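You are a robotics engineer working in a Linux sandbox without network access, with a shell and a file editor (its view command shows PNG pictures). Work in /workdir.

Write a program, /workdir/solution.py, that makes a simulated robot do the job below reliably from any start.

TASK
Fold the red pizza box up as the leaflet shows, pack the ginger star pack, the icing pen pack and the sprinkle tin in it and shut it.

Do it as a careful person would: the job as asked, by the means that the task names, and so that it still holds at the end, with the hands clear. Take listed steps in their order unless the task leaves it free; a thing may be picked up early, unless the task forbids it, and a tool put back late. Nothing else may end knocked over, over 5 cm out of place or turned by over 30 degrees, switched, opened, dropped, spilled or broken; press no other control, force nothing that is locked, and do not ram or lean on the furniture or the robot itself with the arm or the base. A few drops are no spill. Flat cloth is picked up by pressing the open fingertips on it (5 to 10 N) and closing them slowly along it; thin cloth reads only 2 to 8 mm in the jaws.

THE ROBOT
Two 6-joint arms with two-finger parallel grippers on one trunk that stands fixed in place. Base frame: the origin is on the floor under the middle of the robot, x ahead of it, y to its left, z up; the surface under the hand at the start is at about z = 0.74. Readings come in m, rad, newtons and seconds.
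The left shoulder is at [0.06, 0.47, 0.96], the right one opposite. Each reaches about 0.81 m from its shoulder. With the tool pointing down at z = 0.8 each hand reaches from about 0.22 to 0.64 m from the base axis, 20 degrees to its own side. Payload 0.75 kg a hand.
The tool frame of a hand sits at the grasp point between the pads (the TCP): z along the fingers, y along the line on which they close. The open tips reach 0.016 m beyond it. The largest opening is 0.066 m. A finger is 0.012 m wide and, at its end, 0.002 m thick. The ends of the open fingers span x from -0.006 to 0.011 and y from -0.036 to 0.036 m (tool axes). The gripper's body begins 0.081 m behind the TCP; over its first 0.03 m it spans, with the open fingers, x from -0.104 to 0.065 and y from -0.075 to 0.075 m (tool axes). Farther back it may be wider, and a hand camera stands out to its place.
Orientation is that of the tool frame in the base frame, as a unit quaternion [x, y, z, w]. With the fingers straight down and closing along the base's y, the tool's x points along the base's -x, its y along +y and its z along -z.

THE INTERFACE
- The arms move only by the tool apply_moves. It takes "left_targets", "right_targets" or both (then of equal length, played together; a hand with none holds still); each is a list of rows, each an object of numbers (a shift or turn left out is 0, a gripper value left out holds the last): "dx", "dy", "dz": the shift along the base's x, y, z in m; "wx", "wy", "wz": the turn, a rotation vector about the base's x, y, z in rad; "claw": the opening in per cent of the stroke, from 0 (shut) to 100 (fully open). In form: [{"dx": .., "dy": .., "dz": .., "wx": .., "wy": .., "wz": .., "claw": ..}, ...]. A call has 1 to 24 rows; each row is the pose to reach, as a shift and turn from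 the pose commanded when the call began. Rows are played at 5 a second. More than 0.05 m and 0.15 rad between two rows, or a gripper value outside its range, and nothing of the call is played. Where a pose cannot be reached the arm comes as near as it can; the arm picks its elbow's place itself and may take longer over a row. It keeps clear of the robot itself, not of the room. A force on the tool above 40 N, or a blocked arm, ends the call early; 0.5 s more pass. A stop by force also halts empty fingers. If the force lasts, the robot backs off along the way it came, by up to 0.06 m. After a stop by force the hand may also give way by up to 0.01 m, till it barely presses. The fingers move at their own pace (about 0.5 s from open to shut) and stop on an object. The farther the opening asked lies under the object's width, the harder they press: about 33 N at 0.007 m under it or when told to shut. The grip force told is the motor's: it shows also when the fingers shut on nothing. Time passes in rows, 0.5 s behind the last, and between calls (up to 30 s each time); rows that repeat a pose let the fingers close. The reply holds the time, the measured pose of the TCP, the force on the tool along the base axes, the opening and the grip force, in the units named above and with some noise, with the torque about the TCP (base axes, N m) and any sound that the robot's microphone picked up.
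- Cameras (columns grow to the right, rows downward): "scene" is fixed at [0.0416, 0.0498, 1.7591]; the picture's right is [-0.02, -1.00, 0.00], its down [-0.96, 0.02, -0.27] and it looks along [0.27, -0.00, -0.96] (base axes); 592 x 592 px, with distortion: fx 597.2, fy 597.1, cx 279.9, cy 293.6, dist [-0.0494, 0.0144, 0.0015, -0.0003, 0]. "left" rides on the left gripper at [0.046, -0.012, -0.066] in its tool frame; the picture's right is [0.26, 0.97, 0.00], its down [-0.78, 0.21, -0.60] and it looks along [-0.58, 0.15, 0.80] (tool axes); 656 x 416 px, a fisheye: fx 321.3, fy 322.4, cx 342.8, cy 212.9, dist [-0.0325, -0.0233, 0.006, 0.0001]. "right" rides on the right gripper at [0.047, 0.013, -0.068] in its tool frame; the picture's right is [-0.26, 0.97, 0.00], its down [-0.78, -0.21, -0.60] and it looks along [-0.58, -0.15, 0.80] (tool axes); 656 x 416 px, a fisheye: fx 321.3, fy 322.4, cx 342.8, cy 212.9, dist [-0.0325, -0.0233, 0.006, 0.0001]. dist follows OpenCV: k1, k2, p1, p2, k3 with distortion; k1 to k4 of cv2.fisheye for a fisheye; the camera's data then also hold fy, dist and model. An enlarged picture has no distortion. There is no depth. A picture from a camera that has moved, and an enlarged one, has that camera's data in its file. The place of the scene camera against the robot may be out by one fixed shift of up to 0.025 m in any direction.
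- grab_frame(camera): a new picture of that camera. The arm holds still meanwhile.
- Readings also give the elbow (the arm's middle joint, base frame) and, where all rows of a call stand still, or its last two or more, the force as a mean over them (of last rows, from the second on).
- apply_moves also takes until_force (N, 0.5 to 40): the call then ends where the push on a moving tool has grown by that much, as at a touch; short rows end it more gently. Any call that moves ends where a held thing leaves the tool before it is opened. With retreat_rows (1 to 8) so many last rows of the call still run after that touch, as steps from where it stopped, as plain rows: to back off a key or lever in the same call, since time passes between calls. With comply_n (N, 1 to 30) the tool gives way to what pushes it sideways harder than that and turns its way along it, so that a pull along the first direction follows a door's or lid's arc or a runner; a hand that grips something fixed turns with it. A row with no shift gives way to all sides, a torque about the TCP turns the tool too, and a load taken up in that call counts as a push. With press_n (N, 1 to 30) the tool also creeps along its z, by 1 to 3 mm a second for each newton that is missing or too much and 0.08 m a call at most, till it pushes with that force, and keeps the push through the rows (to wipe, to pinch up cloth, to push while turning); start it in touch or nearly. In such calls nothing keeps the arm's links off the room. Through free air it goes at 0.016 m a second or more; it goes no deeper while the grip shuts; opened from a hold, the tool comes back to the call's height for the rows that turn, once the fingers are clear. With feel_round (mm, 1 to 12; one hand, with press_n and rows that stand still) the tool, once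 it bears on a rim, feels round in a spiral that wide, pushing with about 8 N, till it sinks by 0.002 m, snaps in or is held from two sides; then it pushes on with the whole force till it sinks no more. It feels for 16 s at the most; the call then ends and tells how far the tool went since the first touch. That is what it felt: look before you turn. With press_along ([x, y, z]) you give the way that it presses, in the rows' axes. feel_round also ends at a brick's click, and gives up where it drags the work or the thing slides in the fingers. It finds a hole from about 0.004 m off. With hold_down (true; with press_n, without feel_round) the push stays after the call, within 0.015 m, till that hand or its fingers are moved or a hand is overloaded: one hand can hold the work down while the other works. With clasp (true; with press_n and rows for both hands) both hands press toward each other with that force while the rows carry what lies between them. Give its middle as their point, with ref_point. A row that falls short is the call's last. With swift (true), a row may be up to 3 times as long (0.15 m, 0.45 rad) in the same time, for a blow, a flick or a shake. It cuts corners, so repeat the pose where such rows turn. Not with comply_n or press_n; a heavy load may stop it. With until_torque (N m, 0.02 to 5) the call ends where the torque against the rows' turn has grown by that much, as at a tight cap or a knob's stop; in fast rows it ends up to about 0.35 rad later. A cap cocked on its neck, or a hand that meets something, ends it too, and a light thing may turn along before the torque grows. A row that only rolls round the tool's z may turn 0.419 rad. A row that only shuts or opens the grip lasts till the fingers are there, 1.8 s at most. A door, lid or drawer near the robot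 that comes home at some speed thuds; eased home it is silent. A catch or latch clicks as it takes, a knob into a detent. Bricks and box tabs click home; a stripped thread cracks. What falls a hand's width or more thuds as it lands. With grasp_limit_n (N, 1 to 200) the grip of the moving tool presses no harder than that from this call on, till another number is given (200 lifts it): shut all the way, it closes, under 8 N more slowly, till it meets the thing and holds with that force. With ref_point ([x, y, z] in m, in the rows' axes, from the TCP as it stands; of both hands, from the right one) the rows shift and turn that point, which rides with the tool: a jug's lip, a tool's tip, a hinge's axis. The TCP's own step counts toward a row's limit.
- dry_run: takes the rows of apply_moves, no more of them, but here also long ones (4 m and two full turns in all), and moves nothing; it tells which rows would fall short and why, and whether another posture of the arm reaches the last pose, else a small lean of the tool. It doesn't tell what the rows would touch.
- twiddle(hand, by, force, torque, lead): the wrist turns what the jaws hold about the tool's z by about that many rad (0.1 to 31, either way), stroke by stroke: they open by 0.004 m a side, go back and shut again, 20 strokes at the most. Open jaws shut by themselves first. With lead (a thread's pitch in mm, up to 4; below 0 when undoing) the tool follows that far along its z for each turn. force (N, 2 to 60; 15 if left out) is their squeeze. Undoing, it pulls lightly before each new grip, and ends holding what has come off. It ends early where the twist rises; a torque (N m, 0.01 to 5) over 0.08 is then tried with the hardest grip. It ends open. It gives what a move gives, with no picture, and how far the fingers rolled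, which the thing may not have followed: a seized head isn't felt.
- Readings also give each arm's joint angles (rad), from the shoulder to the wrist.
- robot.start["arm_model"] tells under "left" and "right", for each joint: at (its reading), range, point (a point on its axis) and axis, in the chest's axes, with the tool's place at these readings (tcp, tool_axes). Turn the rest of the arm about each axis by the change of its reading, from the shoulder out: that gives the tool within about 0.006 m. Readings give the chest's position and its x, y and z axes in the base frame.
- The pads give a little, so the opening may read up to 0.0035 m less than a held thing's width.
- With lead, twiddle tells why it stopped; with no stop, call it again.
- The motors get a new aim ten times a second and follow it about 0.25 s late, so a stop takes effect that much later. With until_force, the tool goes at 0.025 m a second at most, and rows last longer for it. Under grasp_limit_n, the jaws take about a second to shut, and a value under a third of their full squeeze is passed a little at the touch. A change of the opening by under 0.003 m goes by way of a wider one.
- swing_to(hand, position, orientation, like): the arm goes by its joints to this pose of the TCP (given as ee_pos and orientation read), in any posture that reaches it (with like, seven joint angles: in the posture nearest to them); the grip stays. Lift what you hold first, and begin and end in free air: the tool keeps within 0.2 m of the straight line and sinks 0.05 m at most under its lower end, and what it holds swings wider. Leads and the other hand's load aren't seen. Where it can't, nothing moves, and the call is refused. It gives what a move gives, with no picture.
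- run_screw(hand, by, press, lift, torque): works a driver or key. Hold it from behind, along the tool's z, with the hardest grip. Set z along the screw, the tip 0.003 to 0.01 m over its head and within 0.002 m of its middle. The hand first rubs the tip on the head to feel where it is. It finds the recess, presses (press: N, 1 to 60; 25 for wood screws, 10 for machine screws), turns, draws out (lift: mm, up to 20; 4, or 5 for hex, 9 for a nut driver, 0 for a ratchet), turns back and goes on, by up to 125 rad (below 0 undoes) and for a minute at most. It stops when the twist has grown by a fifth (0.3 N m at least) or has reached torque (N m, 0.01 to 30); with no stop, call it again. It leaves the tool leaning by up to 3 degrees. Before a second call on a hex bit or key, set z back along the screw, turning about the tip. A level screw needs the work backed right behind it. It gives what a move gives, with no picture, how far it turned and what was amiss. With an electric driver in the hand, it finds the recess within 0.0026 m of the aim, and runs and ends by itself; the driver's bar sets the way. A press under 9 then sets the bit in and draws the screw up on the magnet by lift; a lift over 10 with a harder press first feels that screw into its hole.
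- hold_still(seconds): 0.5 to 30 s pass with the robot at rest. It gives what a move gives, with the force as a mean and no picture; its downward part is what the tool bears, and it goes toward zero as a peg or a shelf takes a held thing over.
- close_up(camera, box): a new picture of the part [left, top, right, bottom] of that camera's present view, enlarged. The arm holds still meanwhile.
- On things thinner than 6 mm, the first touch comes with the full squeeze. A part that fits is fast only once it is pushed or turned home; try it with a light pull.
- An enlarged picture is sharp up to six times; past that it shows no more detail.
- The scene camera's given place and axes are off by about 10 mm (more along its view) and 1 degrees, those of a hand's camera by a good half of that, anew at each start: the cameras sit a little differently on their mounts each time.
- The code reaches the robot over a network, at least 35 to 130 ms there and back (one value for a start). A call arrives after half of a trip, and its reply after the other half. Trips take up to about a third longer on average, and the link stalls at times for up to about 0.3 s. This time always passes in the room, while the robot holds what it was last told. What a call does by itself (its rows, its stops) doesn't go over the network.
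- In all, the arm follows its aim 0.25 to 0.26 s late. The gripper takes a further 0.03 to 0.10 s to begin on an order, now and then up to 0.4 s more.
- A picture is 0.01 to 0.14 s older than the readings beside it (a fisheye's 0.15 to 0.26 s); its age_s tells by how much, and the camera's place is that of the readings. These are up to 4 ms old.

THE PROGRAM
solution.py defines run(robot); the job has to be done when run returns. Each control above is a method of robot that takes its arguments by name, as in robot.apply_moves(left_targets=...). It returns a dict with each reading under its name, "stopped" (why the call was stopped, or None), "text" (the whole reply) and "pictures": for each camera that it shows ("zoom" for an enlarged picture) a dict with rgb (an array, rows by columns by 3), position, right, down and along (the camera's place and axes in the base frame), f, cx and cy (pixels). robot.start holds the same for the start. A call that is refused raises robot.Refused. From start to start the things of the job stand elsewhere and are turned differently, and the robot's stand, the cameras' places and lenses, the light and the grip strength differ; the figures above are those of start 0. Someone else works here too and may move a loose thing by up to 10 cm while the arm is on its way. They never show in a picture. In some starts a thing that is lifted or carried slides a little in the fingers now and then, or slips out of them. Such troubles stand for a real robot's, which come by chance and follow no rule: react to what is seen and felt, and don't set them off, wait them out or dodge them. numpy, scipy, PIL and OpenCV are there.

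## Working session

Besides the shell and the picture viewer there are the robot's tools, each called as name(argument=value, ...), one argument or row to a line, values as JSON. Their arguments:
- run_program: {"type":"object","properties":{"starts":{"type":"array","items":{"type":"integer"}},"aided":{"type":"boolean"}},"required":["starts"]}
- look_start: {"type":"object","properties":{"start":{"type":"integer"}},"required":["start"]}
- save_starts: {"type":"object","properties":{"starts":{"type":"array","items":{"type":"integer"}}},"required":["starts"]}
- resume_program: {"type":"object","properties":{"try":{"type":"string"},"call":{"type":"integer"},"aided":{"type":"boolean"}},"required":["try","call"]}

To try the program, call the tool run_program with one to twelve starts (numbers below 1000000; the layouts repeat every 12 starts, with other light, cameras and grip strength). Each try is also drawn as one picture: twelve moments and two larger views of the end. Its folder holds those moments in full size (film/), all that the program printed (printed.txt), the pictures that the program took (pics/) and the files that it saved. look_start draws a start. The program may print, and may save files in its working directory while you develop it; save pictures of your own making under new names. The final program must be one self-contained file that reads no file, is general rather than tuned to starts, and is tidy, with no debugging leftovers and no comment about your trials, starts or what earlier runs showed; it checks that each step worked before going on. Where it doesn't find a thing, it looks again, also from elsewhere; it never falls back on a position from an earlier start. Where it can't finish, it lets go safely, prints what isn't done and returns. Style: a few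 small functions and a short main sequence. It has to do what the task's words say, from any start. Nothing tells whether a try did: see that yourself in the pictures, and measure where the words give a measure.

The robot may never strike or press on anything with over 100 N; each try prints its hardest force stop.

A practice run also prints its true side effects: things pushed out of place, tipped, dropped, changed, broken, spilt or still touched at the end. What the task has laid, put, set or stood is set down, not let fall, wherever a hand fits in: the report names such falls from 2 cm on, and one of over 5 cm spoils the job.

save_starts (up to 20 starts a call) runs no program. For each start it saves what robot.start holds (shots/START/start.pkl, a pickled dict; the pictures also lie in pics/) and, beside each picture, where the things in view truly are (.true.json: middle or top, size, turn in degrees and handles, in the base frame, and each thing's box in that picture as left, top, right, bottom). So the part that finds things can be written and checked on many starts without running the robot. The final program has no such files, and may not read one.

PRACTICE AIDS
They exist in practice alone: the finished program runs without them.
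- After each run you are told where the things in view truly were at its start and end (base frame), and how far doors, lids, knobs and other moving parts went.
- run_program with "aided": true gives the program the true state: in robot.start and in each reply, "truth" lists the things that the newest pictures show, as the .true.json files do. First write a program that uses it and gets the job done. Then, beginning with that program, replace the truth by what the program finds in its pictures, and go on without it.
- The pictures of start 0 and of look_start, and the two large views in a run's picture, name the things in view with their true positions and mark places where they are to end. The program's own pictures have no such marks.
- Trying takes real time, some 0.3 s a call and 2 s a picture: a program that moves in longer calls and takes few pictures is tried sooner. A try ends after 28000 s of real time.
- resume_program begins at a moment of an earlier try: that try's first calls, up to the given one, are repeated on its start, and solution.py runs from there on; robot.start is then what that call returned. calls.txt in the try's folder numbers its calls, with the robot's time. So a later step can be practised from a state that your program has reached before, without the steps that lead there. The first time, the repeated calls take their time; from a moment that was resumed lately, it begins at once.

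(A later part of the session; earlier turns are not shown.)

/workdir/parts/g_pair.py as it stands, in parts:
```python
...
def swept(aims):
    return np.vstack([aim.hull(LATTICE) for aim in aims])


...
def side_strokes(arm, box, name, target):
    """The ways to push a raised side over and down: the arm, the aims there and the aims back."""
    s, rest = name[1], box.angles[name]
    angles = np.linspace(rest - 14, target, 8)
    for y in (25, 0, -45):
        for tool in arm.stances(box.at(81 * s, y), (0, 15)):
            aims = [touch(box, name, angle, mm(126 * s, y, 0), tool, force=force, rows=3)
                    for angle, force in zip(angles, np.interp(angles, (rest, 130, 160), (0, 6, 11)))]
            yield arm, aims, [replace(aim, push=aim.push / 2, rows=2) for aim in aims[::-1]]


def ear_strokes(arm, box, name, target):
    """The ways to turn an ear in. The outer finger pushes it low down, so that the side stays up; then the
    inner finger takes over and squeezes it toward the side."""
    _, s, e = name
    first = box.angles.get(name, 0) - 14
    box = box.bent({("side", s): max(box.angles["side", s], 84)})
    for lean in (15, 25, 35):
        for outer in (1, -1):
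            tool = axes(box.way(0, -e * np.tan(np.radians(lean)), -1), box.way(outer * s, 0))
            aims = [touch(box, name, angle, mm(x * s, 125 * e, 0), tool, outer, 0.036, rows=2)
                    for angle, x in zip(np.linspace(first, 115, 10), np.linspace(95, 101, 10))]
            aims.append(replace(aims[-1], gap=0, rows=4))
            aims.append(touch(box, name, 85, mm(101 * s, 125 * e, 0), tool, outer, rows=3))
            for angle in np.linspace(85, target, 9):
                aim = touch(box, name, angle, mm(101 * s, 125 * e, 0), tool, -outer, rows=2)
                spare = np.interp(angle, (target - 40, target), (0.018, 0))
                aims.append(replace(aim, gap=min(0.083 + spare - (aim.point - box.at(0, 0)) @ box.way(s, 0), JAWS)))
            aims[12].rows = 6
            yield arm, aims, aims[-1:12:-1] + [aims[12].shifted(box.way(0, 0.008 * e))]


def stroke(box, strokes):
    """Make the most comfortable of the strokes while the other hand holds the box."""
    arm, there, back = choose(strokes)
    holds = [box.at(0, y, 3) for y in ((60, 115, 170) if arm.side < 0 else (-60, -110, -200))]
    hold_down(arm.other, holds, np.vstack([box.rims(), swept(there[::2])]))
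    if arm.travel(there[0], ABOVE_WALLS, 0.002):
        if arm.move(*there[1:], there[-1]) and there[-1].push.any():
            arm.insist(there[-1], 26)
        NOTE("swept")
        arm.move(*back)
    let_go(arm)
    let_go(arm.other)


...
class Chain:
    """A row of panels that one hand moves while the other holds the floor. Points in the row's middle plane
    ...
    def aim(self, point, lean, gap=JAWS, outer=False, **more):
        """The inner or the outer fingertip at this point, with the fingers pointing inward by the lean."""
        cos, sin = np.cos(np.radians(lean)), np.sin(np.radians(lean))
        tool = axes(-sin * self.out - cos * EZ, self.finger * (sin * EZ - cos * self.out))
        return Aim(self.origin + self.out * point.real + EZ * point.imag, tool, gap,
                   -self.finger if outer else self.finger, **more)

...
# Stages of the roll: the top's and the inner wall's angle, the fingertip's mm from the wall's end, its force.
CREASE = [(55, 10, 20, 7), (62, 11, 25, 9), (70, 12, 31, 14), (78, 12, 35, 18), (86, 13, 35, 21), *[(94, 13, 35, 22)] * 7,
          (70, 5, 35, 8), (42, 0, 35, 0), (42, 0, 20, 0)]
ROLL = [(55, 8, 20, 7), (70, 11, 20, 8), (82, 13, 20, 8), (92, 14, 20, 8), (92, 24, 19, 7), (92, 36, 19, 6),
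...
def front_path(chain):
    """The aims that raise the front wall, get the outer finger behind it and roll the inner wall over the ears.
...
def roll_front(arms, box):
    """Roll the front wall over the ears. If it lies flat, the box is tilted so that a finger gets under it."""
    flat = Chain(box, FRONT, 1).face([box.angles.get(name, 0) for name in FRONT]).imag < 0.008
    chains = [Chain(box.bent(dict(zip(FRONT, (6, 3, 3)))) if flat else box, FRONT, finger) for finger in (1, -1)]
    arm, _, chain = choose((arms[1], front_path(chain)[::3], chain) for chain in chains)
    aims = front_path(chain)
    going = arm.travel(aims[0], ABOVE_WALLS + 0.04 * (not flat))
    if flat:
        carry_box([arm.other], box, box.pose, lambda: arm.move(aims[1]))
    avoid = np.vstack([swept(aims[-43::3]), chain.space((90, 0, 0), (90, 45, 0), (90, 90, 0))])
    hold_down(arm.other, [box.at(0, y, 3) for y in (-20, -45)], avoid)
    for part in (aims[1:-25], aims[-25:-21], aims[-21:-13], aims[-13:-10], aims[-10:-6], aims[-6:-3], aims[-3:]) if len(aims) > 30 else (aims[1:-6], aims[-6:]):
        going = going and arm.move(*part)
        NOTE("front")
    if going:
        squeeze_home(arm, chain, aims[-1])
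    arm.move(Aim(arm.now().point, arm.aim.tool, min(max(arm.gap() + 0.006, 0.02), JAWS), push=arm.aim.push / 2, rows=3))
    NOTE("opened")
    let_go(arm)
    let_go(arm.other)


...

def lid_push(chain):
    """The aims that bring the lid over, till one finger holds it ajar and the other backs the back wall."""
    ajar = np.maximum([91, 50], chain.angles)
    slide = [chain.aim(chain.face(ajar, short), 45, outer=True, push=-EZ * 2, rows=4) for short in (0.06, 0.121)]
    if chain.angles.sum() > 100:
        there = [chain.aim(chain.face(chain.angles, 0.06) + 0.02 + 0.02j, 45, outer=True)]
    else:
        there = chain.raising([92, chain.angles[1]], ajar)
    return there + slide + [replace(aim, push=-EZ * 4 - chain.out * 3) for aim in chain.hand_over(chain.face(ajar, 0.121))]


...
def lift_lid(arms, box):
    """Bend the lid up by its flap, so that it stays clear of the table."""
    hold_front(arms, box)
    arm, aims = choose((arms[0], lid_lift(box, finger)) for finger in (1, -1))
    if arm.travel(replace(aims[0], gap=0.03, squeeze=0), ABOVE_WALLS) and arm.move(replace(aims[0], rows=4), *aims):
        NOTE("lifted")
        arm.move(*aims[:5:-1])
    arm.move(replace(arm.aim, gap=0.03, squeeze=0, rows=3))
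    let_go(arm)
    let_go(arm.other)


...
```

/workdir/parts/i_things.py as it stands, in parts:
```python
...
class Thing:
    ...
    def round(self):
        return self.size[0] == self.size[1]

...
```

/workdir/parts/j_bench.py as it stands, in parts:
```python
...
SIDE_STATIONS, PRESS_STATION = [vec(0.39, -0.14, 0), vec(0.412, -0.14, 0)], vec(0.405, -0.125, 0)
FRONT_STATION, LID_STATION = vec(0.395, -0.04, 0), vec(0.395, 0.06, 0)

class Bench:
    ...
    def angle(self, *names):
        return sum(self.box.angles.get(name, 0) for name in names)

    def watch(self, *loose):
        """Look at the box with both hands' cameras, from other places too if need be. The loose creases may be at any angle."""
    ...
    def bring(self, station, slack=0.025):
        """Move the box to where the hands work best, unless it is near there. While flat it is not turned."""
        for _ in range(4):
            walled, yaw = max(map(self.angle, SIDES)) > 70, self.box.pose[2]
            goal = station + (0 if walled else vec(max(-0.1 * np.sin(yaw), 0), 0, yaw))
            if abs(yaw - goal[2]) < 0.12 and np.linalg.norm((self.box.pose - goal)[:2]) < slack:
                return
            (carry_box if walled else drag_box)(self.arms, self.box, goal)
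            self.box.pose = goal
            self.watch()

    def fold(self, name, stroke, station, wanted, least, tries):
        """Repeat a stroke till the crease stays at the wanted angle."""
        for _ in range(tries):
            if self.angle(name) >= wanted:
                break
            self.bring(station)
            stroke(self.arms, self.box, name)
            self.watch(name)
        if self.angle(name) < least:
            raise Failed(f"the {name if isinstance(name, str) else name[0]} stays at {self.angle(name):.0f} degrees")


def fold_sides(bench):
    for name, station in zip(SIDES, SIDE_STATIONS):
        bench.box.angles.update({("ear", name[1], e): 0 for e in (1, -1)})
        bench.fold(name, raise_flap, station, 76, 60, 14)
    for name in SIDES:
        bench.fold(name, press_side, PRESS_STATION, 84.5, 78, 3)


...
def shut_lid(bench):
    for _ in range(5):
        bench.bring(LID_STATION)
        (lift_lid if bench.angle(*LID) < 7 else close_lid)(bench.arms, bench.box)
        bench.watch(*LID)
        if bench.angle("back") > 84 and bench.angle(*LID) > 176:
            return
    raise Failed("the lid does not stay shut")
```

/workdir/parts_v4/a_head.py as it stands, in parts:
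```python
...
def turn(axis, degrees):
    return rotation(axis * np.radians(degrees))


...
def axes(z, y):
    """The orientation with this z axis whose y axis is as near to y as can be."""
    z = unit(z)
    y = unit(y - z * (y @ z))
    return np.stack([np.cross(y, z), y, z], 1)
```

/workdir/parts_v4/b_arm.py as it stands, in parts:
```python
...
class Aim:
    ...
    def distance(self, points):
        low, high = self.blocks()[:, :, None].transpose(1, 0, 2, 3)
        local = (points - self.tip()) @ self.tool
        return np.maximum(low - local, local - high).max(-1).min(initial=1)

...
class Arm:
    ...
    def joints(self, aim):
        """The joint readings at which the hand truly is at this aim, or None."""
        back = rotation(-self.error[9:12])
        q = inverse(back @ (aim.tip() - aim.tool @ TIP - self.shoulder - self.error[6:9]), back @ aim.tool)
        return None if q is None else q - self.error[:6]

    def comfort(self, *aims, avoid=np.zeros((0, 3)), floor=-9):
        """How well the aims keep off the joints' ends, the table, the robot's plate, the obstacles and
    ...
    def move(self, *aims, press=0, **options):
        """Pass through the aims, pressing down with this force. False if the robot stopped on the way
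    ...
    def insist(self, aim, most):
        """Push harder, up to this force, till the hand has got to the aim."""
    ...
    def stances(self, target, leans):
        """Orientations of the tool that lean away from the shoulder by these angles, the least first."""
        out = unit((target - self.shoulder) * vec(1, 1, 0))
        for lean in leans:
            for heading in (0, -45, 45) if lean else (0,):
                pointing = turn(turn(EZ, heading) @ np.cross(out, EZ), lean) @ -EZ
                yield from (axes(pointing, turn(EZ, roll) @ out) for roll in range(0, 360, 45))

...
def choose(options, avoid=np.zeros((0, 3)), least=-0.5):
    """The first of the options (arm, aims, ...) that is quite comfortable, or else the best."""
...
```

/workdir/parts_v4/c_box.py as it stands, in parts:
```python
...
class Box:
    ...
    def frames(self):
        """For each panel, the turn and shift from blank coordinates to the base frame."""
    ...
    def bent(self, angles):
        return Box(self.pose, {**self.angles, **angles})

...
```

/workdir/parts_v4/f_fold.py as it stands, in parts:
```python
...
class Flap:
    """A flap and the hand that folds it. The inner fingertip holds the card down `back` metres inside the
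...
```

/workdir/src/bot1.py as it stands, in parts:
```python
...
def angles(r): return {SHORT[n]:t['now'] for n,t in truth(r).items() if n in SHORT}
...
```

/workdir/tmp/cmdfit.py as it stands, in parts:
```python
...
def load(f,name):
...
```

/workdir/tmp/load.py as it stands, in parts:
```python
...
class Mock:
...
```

```bash
cd /workdir; for s in 29 27 25; do echo == $s; sed -n '/^raise_flap side/,/^roll_front/p' runs/049_start$s/log.txt | sed 's/| err.*//' | cut -c1-160 ; done; for s in 26 23 25 33; do echo == $s; sed -n '/^roll_front/,/^raise_flap/p' runs/049_start$s/log.txt | cut -d'|' -f1 | head -11 | tr -s ' \n' ' '; echo; done
```

```text
== 29
raise_flap side- c0 w62 G4, c0 w62 G13, l18 w53 G0, => #2 t235 q0.95 436 -144 -20 side-=18 | T side-=18 
raise_flap side- c18 w59 G5, l56 w50 G0, => #3 t288 q0.97 459 -151 -19 side-=31 | T side-=31 
drag_box => #4 t305 q0.98 424 -140 -19  | T  
raise_flap side- c30 w53 G4, c35 w50 G6, l90 w40 G0, => #5 t358 q0.97 429 -146 -18 side-=43 | T side-=43 
raise_flap side- o137 w17 G9, => #6 t408 q0.97 438 -149 -19 side-=71 | T side-=71 
carry_box => #7 t454 q0.97 400 -144 -2  | T  
raise_flap side- o128 w22 G1, d134 w20 G0, => #8 t509 q0.97 420 -145 -3 side-=77 | T side-=76 
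raise_flap side+ c0 w60 G3, c0 w57 G5, c0 w55 G8, l11 w48 G0, => #9 t551 q0.96 420 -143 -4 side+=9 | T side+=11 
raise_flap side+ c11 w60 G5, l25 w54 G0, => #10 t593 q0.92 406 -142 -4 side+=24 | T side+=25 
raise_flap side+ => #11 t638 q0.94 404 -142 -5 side+=24 | T side+=25 
raise_flap side+ c25 w56 G6, l78 w47 G0, => #12 t678 q0.95 404 -140 -6 side+=38 | T side+=37 
raise_flap side+ o126 w13 G0, => #13 t732 q0.96 391 -139 -6 side+=66 | T side+=67 
raise_flap side+ o142 w22 G6, d143 w22 G1, => #14 t796 q0.93 379 -140 -5 side+=84 | T side+=84 ear++=-8 ear+-=-8 
carry_box => #15 t818 q0.97 404 -125 -0  | T  
press_side side-
     insist 9 side-=148 ear-+=-26 ear--=-26 | r [-44  22  29] e[ 1 -3  2] w0 G22 F[-10  -8  16]
     swept  | r [-44  22  29] e[ 1 -3  2] w0 G22 F[-10  -8  16] => #16 t859 q0.92 404 -122 0 side-=85 | T side-=84 ear-+=-10 ear--=-10 
press_side side+
     insist 9 side+=145 ear++=-20 ear+-=-20 | r [49 21 29] e[ 4 -3  2] w0 G20 F[7 2 6]
     insist 14 ear++=-23 ear+-=-24 | r [47 21 28] e[ 2 -4  1] w0 G20 F[ 7  1 11]
     insist 16 side+=149 ear++=-28 ear+-=-28 | r [47 21 27] e[ 1 -4  0] w0 G20 F[11  3 11]
     swept  | r [47 21 27] e[ 1 -4  0] w0 G20 F[11  3 11] => #17 t906 q0.91 400 -119 0 side+=87 | T side+=87 ear++=-11 ear+-=-11 
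carry_box => #18 t945 q0.92 396 -42 -1  | T  
turn_ear ear+-
     swept ear+-=165 | r [ 77 -49  23] e[ 2 -5  2] w14 G1 F[-6 -7  2] => #19 t1013 q0.91 395 -40 -0 ear+-=91 | T side+=83 ear+-=90 
turn_ear ear--
     swept side-=90 ear--=166 | r [-76 -43  21] e[ 0  0 -1] w14 G1 F[-3 -6  2] => #20 t1072 q0.95 394 -37 -0 ear--=94 | T side-=80 ear--=91 
turn_ear ear++
     swept ear++=166 | l [80 47 26] e[3 3 3] w14 G1 F[-7  6  2] => #21 t1138 q0.94 393 -39 -0 ear++=93 | T ear++=91 
turn_ear ear-+
     swept side-=87 ear-+=167 | l [-78  45  22] e[-2  0  0] w14 G0 F[-4  5  2] => #22 t1187 q0.93 393 -40 -0 ear-+=95 | T side-=81 ear-+=93 
roll_frontcarry_box [c 0.6]
== 27
raise_flap side- c0 w62 G6, c0 w61 G11, l19 w51 G0, => #2 t226 q0.99 402 -134 33 side-=18 | T side-=19 
raise_flap side- c19 w57 G6, l71 w50 G0, => #3 t253 q0.99 415 -126 33 side-=35 | T side-=34 
drag_box => #4 t270 q0.99 391 -142 34  | T  
raise_flap side- o120 w14 G0, => #5 t297 q0.96 403 -134 34 side-=64 | T side-=63 
raise_flap side- o142 w24 G10, d146 w23 G5, => #6 t333 q0.89 409 -130 34 side-=86 | T ear-+=-10 side-=86 ear--=-10 
carry_box => #7 t355 q0.96 413 -141 -0  | T  
raise_flap side+ c0 w62 G5, c0 w60 G8, c1 w56 G6, l13 w49 G0, => #8 t399 q0.96 412 -138 -1 side+=11 | T side+=13 
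raise_flap side+ c13 w57 G1, c13 w56 G6, l64 w51 G5, => #9 t442 q0.96 414 -134 -3 side+=26 | T side+=31 
raise_flap side+ c31 w54 G0, c31 w51 G0, c31 w50 G4, l75 w46 G4, => #10 t487 q0.96 414 -131 -4 side+=25 | T side+=37 
raise_flap side+ c37 w56 G6, l82 w46 G0, => #11 t529 q0.97 414 -130 -4 side+=44 | T side+=42 
raise_flap side+ o135 w15 G3, => #12 t570 q0.97 408 -130 -5 side+=73 | T side+=72 
raise_flap side+ o144 w24 G7, d147 w22 G6, => #13 t621 q0.97 402 -130 -5 side+=88 | T ear++=-12 side+=88 ear+-=-12 
carry_box => #14 t659 q0.93 396 -43 -1  | T  
turn_ear ear+-
     swept ear+-=166 | r [ 78 -46  21] e[ 2 -1  0] w14 G0 F[-6 -5  1] => #15 t722 q0.92 395 -41 -1 ear+-=93 | T side+=84 ear+-=92 
turn_ear ear--
     swept side-=90 ear--=166 | r [-76 -43  21] e[ 0  1 -1] w15 G0 F[-3 -3  1] => #16 t788 q0.94 395 -39 -0 ear--=93 | T side-=82 ear--=92 
turn_ear ear++
     swept ear++=167 side+=87 | l [78 46 21] e[ 1  3 -1] w13 G1 F[-7  7  3] => #17 t850 q0.94 395 -39 -0 ear++=94 | T ear++=92 side+=84 
turn_ear ear-+
     swept ear-+=166 side-=91 | l [-77  46  22] e[0 2 0] w14 G1 F[-4  8  2] => #18 t898 q0.93 394 -40 -1 ear-+=94 | T ear-+=91 side-=82 
roll_frontcarry_box [c 0.6]
== 25
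raise_flap side- c0 w61 G5, c0 w60 G16, l17 w52 G0, => #2 t222 q0.98 408 -140 11 side-=18 | T side-=17 
raise_flap side- c17 w59 G6, l23 w53 G0, => #3 t254 q0.96 434 -134 10 side-=24 | T side-=23 
drag_box => #4 t270 q0.95 388 -142 12  | T  
raise_flap side- c23 w54 G3, c23 w54 G13, l75 w47 G0, => #5 t303 q0.98 402 -138 12 side-=36 | T side-=35 
raise_flap side- o125 w13 G0, => #6 t334 q0.98 412 -135 12 side-=65 | T side-=64 
raise_flap side- <STOP row 22 (right hand): the force on the tool passed its limit at 4> o129 w23 G2, => #7 t362 q0.92 463 -122 11 side-=73 | T side-=71 
carry_box => #8 t384 q0.94 396 -139 -0  | T  
raise_flap side- o140 w23 G8, <STOP row 4 (right hand): the force on the tool passed its limit at 40> d133 w23 G2, => #9 t425 q0.98 445 -145 -6 side-=78 | T sid
carry_box => #10 t462 q0.99 417 -141 -1  | T  
raise_flap side+ c0 w62 G5, c0 w61 G12, l11 w55 G0, => #11 t504 q0.98 417 -138 -2 side+=9 | T side+=11 
raise_flap side+ c11 w58 G4, l56 w54 G0, => #12 t544 q0.98 419 -135 -2 side+=23 | T side+=25 
raise_flap side+ c25 w56 G6, l72 w50 G0, => #13 t582 q0.96 418 -132 -3 side+=35 | T side+=34 
raise_flap side+ o125 w13 G0, => #14 t620 q0.96 408 -132 -3 side+=65 | T side+=65 
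raise_flap side+ o139 w24 G0, d142 w21 G2, => #15 t667 q0.95 399 -132 -3 side+=84 | T side+=84 ear++=-6 ear+-=-6 
press_side side-
     insist 9 side-=147 ear-+=-23 ear--=-23 | r [-42  25  30] e[ 3 -1  3] w0 G26 F[-8 -6 13]
     swept  | r [-42  25  30] e[ 3 -1  3] w0 G26 F[-8 -6 13] => #16 t714 q0.92 399 -131 -3 side-=67 | T side-=67 ear-+=-5 ear--=-6 
press_side side-
     insist 9 side-=149 ear-+=-28 ear--=-28 | r [-43  23  29] e[ 2 -2  1] w0 G24 F[-9 -7 13]
     swept  | r [-43  23  29] e[ 2 -2  1] w0 G24 F[-9 -7 13] => #17 t762 q0.94 398 -128 -3 side-=70 | T side-=69 ear-+=-7 ear--=-8 
press_side side-
     insist 9 side-=149 ear-+=-29 ear--=-30 | r [-43  24  28] e[ 2 -2  0] w0 G26 F[-10  -6  13]
     swept  | r [-43  24  28] e[ 2 -2  0] w0 G26 F[-10  -6  13] => #18 t811 q0.90 397 -127 -3 side-=89 | T side-=88 ear-+=-13 ear--=-13 
press_side side+
     insist 9 side+=145 ear++=-20 ear+-=-20 | r [49 24 28] e[ 4 -2  1] w0 G23 F[8 1 8]
     insist 13 ear++=-24 ear+-=-24 | r [48 23 27] e[ 3 -2  0] w0 G24 F[10 -1 11]
     swept  | r [48 23 27] e[ 3 -2  0] w0 G24 F[10 -1 11] => #19 t872 q0.89 396 -126 -3 side+=87 | T side+=86 ear++=-9 ear+-=-9 
carry_box => #20 t909 q0.89 396 -41 -1  | T  
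turn_ear ear+-
     swept ear+-=166 | r [ 79 -46  24] e[ 3 -3  2] w14 G0 F[-6 -5  2] => #21 t975 q0.88 394 -39 -1 ear+-=92 | T side+=82 ear+-=91 
turn_ear ear--
     swept side-=91 ear--=166 | r [-75 -44  22] e[0 0 0] w15 G1 F[-3 -4  2] => #22 t1041 q0.89 392 -35 -0 ear--=92 | T side-=84 ear--=91 
turn_ear ear++
     swept side+=88 ear++=166 | l [78 45 21] e[ 0  1 -1] w13 G0 F[-3  5  2] => #23 t1104 q0.88 391 -37 -0 ear++=95 | T side+=83 ear++=93 
turn_ear ear-+
     swept side-=90 ear-+=166 | l [-76  44  23] e[1 1 0] w14 G1 F[-3  7  1] => #24 t1156 q0.88 391 -37 -0 ear-+=93 | T side-=84 ear-+=91 
roll_frontcarry_box [c 0.6]
== 26
roll_frontcarry_box [c 0.5] front side-=85 front=91 ear-+=99 top=53 inner=9 ear++=96 front side-=90 front=88 ear-+=90 top=97 side+=90 inner=46 ear++=90 front inner=63 front side-=86 ear-+=93 top=55 side+=87 inner=34 front side-=90 ear-+=90 top=80 inner=47 front top=91 inner=54 front top=88 inner=75 squeezed rocked top=74 inner=106 slid top=81 inner=99 
== 23
roll_frontcarry_box [c 0.6] front ear-+=99 front=91 side-=87 top=54 inner=8 ear++=98 front ear-+=89 front=87 top=83 inner=46 ear++=89 side+=88 front side-=90 top=96 inner=64 front front=90 top=55 inner=35 front ear-+=93 top=78 inner=47 ear++=93 front top=87 inner=55 front ear-+=90 inner=75 ear++=90 squeezed rocked top=68 inner=112 slid top=81 inner=100 
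== 25
roll_frontcarry_box [c 0.6] front side-=88 front=90 top=51 inner=9 front top=96 inner=38 side+=90 ear++=90 front inner=64 front top=55 inner=35 side+=87 front front=86 top=81 inner=47 front front=89 top=92 inner=57 front top=84 inner=82 squeezed rocked top=81 inner=99 opened 
== 33
roll_frontcarry_box [c 0.6] front side-=86 front=91 top=55 inner=8 ear++=95 front side-=90 ear-+=90 side+=90 top=96 inner=24 ear++=90 front inner=64 front side-=87 side+=87 top=55 inner=35 front front=87 top=78 inner=49 front front=90 top=90 inner=59 front top=82 inner=84 squeezed rocked inner=99 opened 
```

```bash
cd /workdir; cat > tmp/plan3.py <<'E'
exec(open('/workdir/tmp/load.py').read())
m=Mock(10); arms=[Arm(m,'right'),Arm(m,'left')]; arms[0].other,arms[1].other=arms[1],arms[0]
C=[]
def NOTE(t,*a):
    if t[0]=='c': C.append(t[1])
base={('side',1):89,('side',-1):89,'front':90,'top':90,'inner':90,**{('ear',s,e):90 for s in(1,-1) for e in(1,-1)}}
def c(f):
    try: r=f(); return '%4.1f'%C[-1]
    except Failed: return ' -- '
print('wing+ wing- flap')
for y in (.06,):
  for x in (.375,.385,.395,.405,.415,.425,.435):
    row=[]
    for n,st in ((('wing',1),{}),(('wing',-1),{('wing',1):86}),('flap',{('wing',1):86,('wing',-1):86})):
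        b=Box(vec(x,y,0),{**base,**st}); f=Flap(arms,b,n); row.append('%4.1f%s'%(C[-1],f.arm.name[0]))
    print(x,y,row)
b=Box(vec(.395,.06,0),{**base,('wing',1):86,('wing',-1):86,'flap':80})
def lid_lift(box,finger,top,unbend):
    st=[{"back":a,"flap":box.angles['flap']-u} for a,u in np.linspace((0,0),(top,unbend),14)]
    fr=[box.bent(s).frames()["flap"] for s in st]
    return [Aim(shift + spin @ mm(0, -327, 0), axes(spin[:, 1], finger * spin[:, 2]), CARD, squeeze=0.003) for spin, shift in fr]
for top,u in((44,0),(55,11),(60,16),(60,8),(66,16),(70,20)):
    print(top,u,[[round(arms[0].comfort(*lid_lift(b.bent({'flap':fl}),f,top,u)),1) for f in(1,-1)] for fl in (65,80)], arms[0].joints(lid_lift(b,-1,top,u)[-1]))
b=Box(vec(.395,-.04,0),base)
for f in (1,-1):
    ch=Chain(b.bent(dict(front=0,top=0,inner=0)),FRONT,f); p=front_path(ch); print('finger',f,arms[1].comfort(*p[::3]))
    A=p[-1]; av=swept([Aim(A.tip(),turn(np.cross(EZ,ch.out),l)@A.tool,A.gap) for l in(0,12,-12)])
    for X in(-70,70):
        pt=b.at(X,80,57); o=[(arms[0],[Aim(pt,t,0)]) for t in arms[0].stances(pt,(15,30,45,60))]
        try: r=choose(o,av); print(X,C[-1],r[1][0].tool[:,2].round(2),r[1][0].tool[:,1].round(2),r[1][0].distance(av))
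        except Failed: print(X,'no')
E
python3 tmp/plan3.py
```

```text
wing+ wing- flap
0.375 0.06 [' 1.1r', ' 0.3r', ' 1.1r']
0.385 0.06 [' 1.0r', ' 0.9r', ' 1.1r']
0.395 0.06 [' 0.9r', ' 1.2r', ' 1.1r']
0.405 0.06 [' 0.8r', ' 1.1r', ' 1.0r']
0.415 0.06 [' 0.9r', ' 1.0r', ' 1.0r']
0.425 0.06 [' 0.8r', ' 0.9r', ' 0.9r']
0.435 0.06 [' 0.7r', ' 0.9r', ' 0.8r']
44 0 [[1.2, -9], [np.float64(0.8), np.float64(0.6)]] [ 0.9063  0.7185  1.0364 -0.3675  1.8556 -2.2546]
55 11 [[np.float64(1.2), -9], [np.float64(0.1), np.float64(0.2)]] [ 0.9408  0.8351  0.7308 -0.3792  2.0442 -2.2941]
60 16 [[np.float64(0.9), -9], [np.float64(-0.4), np.float64(-0.2)]] [ 0.9571  0.9465  0.4847 -0.402   2.1749 -2.3363]
60 8 [[np.float64(0.3), -9], [-9, -9]] None
66 16 [[np.float64(-0.3), -9], [-9, -9]] None
70 20 [[-9, -9], [-9, -9]] None
finger 1 -9
-70 no
70 no
finger -1 0.8594749218595954
-70 0.3 [ 0.48  0.15 -0.87] [-0.77  0.55 -0.33] 0.004307633399602554
70 no
```

```bash
cd /workdir; python3 - <<'E'
s=open('parts/g_pair.py').read()
s=s.replace('''            yield arm, aims, [replace(aim, push=aim.push / 2, rows=2) for aim in aims[::-1]]
''','''            yield arm, aims, [replace(aim, push=aim.push / 2, rows=2) for aim, angle in zip(aims, angles) if angle > 92][::-1]
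''')
s=s.replace("spare = np.interp(angle, (target - 40, target), (0.018, 0))","spare = np.interp(angle, (105, 130), (0.018, 0))")
s=s.replace('''        if arm.move(*there[1:], there[-1]) and there[-1].push.any():
            arm.insist(there[-1], 26)
''','''        if arm.move(*there[1:], there[-1]) and there[-1].push.any() and arm.insist(there[-1], 26):
            arm.move(replace(arm.aim, rows=48))
''')
s=s.replace('''CREASE = [(55, 10, 20, 7), (62, 11, 25, 9), (70, 12, 31, 14), (78, 12, 35, 18), (86, 13, 35, 21), *[(94, 13, 35, 22)] * 7,
          (70, 5, 35, 8), (42, 0, 35, 0), (42, 0, 20, 0)]''','''CREASE = [(50, 9, 20, 6), (51, 9, 28, 8), (55, 9, 35, 11), (66, 11, 35, 14), (78, 12, 35, 17), *[(94, 13, 35, 19)] * 7,
          (70, 5, 35, 8), (45, 5, 35, 0), (45, 5, 20, 0)]''')
s=s.replace("aims[-25:-21], aims[-21:-13]","aims[-25:-22], aims[-22:-20], aims[-20:-13]")
a=s.index('def lid_lift'); b=s.index('def lid_push')
s=s[:a]+'''def lid_lift(box, finger, lean):
    """The aims that raise the flat lid by its flap."""
    states = np.linspace((box.angles.get("back", 0), box.angles["flap"]), (56, box.angles["flap"] - 14), 16)
    frames = [box.bent({"back": back, "flap": flap}).frames()["flap"] for back, flap in states]
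    return [Aim(shift + spin @ mm(0, -327, 0), axes(spin @ vec(lean, 1, 0), finger * spin[:, 2]), CARD, squeeze=0.003)
            for spin, shift in frames]


'''+s[b:]
s=s.replace('''choose((arms[0], lid_lift(box, finger)) for finger in (1, -1))''','''choose((arms[0], lid_lift(box, finger, lean)) for lean in (0, 0.25, 0.5) for finger in (1, -1))''')
s=s.replace('''        NOTE("lifted")
        arm.move(*aims[:5:-1])''','''        NOTE("lifted")
        arm.move(replace(aims[-1], rows=24), *aims[:6:-1])''')
open('parts/g_pair.py','w').write(s)
s=open('parts/j_bench.py').read()
s=s.replace('''            if abs(yaw - goal[2]) < 0.12 and np.linalg.norm((self.box.pose - goal)[:2]) < slack:
''','''            if max(np.linalg.norm(self.box.at(0, y) - Box(goal).at(0, y)) for y in (0, -200)) < slack:
''')
s=s.replace('''        for _ in range(tries):
            if self.angle(name) >= wanted:
                break
            self.bring(station)
            stroke(self.arms, self.box, name)
            self.watch(name)
''','''        before = -90
        for _ in range(tries):
            if self.angle(name) >= wanted:
                break
            self.bring(station, 0.028 if self.angle(name) > before + 2 else 0.012)
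            before = self.angle(name)
            stroke(self.arms, self.box, name)
            self.watch(name)
''')
s=s.replace("press_side, PRESS_STATION, 84.5, 78, 3","press_side, PRESS_STATION, 87.5, 78, 2")
s=s.replace("vec(0.395, 0.06, 0)","vec(0.4, 0.06, 0)")
s=s.replace("    for _ in range(5):\n        bench.bring(LID_STATION)","    for _ in range(7):\n        bench.bring(LID_STATION)")
open('parts/j_bench.py','w').write(s)
E
cat >> tmp/plan3.py <<'E'
print()
exec(open('/workdir/parts/g_pair.py').read())
b=Box(vec(.4,.06,0),{**base,('wing',1):86,('wing',-1):86,'flap':80})
for fl in(65,80): print([[round(float(arms[0].comfort(*lid_lift(b.bent({'flap':fl}),f,l))),1) for f in(1,-1)] for l in(0,.25,.5,.75)])
E
python3 tmp/plan3.py | tail -2
```

```text
[[1.2, -9.0], [0.3, -9.0], [-9.0, -9.0], [-9.0, -2.0]]
[[0.1, 0.2], [0.4, 0.4], [-0.1, -0.1], [0.5, 0.6]]
```

```bash
cd /workdir; ls; wc -l parts/*; cat mk.sh
```

```text
last.sh
mk.sh
mont.py
parts
parts_v1
parts_v2
parts_v3
parts_v4
pics
runs
shots
solution.py
src
start0
tmp
   47 parts/a_head.py
  301 parts/b_arm.py
  116 parts/c_box.py
  195 parts/d_see.py
  116 parts/e_calibrate.py
  116 parts/f_fold.py
  285 parts/g_pair.py
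   35 parts/h_place.py
  169 parts/i_things.py
  147 parts/j_bench.py
   17 parts/z_run.py
 1544 total
#!/bin/bash
# ./mk.sh            final program (NOTE/SEEN lines stripped)
# ./mk.sh log        the same with logging;  ./mk.sh exp.py  with logging and another main
cd /workdir
if [ -z "$1" ]; then cat parts/[a-z]_*.py | grep -v 'NOTE(\|SEEN(' > solution.py
elif [ "$1" = log ]; then (cat parts/[a-z]_*.py src/dbg.py; echo 'run=spied(run)') > solution.py
else (cat parts/[a-z]_*.py src/dbg.py "$1"; echo 'run=spied(run)') > solution.py; fi
Run 043: DWELL matters (8 s at 147 -> rest 85; quick 160 -> 86). Hard side press bends ears back -33 (then finger lands on them). New ear stroke OK 6/7 (jam = outer finger hits side end; more clearance). Tilt+prop scoop works, top breaks first; hand-over must open with small lean (outer finger dragged chain). Scoop hand hits items if box y>-.04. Lid push+tuck works; back wall stays up. carry only if side>=75.
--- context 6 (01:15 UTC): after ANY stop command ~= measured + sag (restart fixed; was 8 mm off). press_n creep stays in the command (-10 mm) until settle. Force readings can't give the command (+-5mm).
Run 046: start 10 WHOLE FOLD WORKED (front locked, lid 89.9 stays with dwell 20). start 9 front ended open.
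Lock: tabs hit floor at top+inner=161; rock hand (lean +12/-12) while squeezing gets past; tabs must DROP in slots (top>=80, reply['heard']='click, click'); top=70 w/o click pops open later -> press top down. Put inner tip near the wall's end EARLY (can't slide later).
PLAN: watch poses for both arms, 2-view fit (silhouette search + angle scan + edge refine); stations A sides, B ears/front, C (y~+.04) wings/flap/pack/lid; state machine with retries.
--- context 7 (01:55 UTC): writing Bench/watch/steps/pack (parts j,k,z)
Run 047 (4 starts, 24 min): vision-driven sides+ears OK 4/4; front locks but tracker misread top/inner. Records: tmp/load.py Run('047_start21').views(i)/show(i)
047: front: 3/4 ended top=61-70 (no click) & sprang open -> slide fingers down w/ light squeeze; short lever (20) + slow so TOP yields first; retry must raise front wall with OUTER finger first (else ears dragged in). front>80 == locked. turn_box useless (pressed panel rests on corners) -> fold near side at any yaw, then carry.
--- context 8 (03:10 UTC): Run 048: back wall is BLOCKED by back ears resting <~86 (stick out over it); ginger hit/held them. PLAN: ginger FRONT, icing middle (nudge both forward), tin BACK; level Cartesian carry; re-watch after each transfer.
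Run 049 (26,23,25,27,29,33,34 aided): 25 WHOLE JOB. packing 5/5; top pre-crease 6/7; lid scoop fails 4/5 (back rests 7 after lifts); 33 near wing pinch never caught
```

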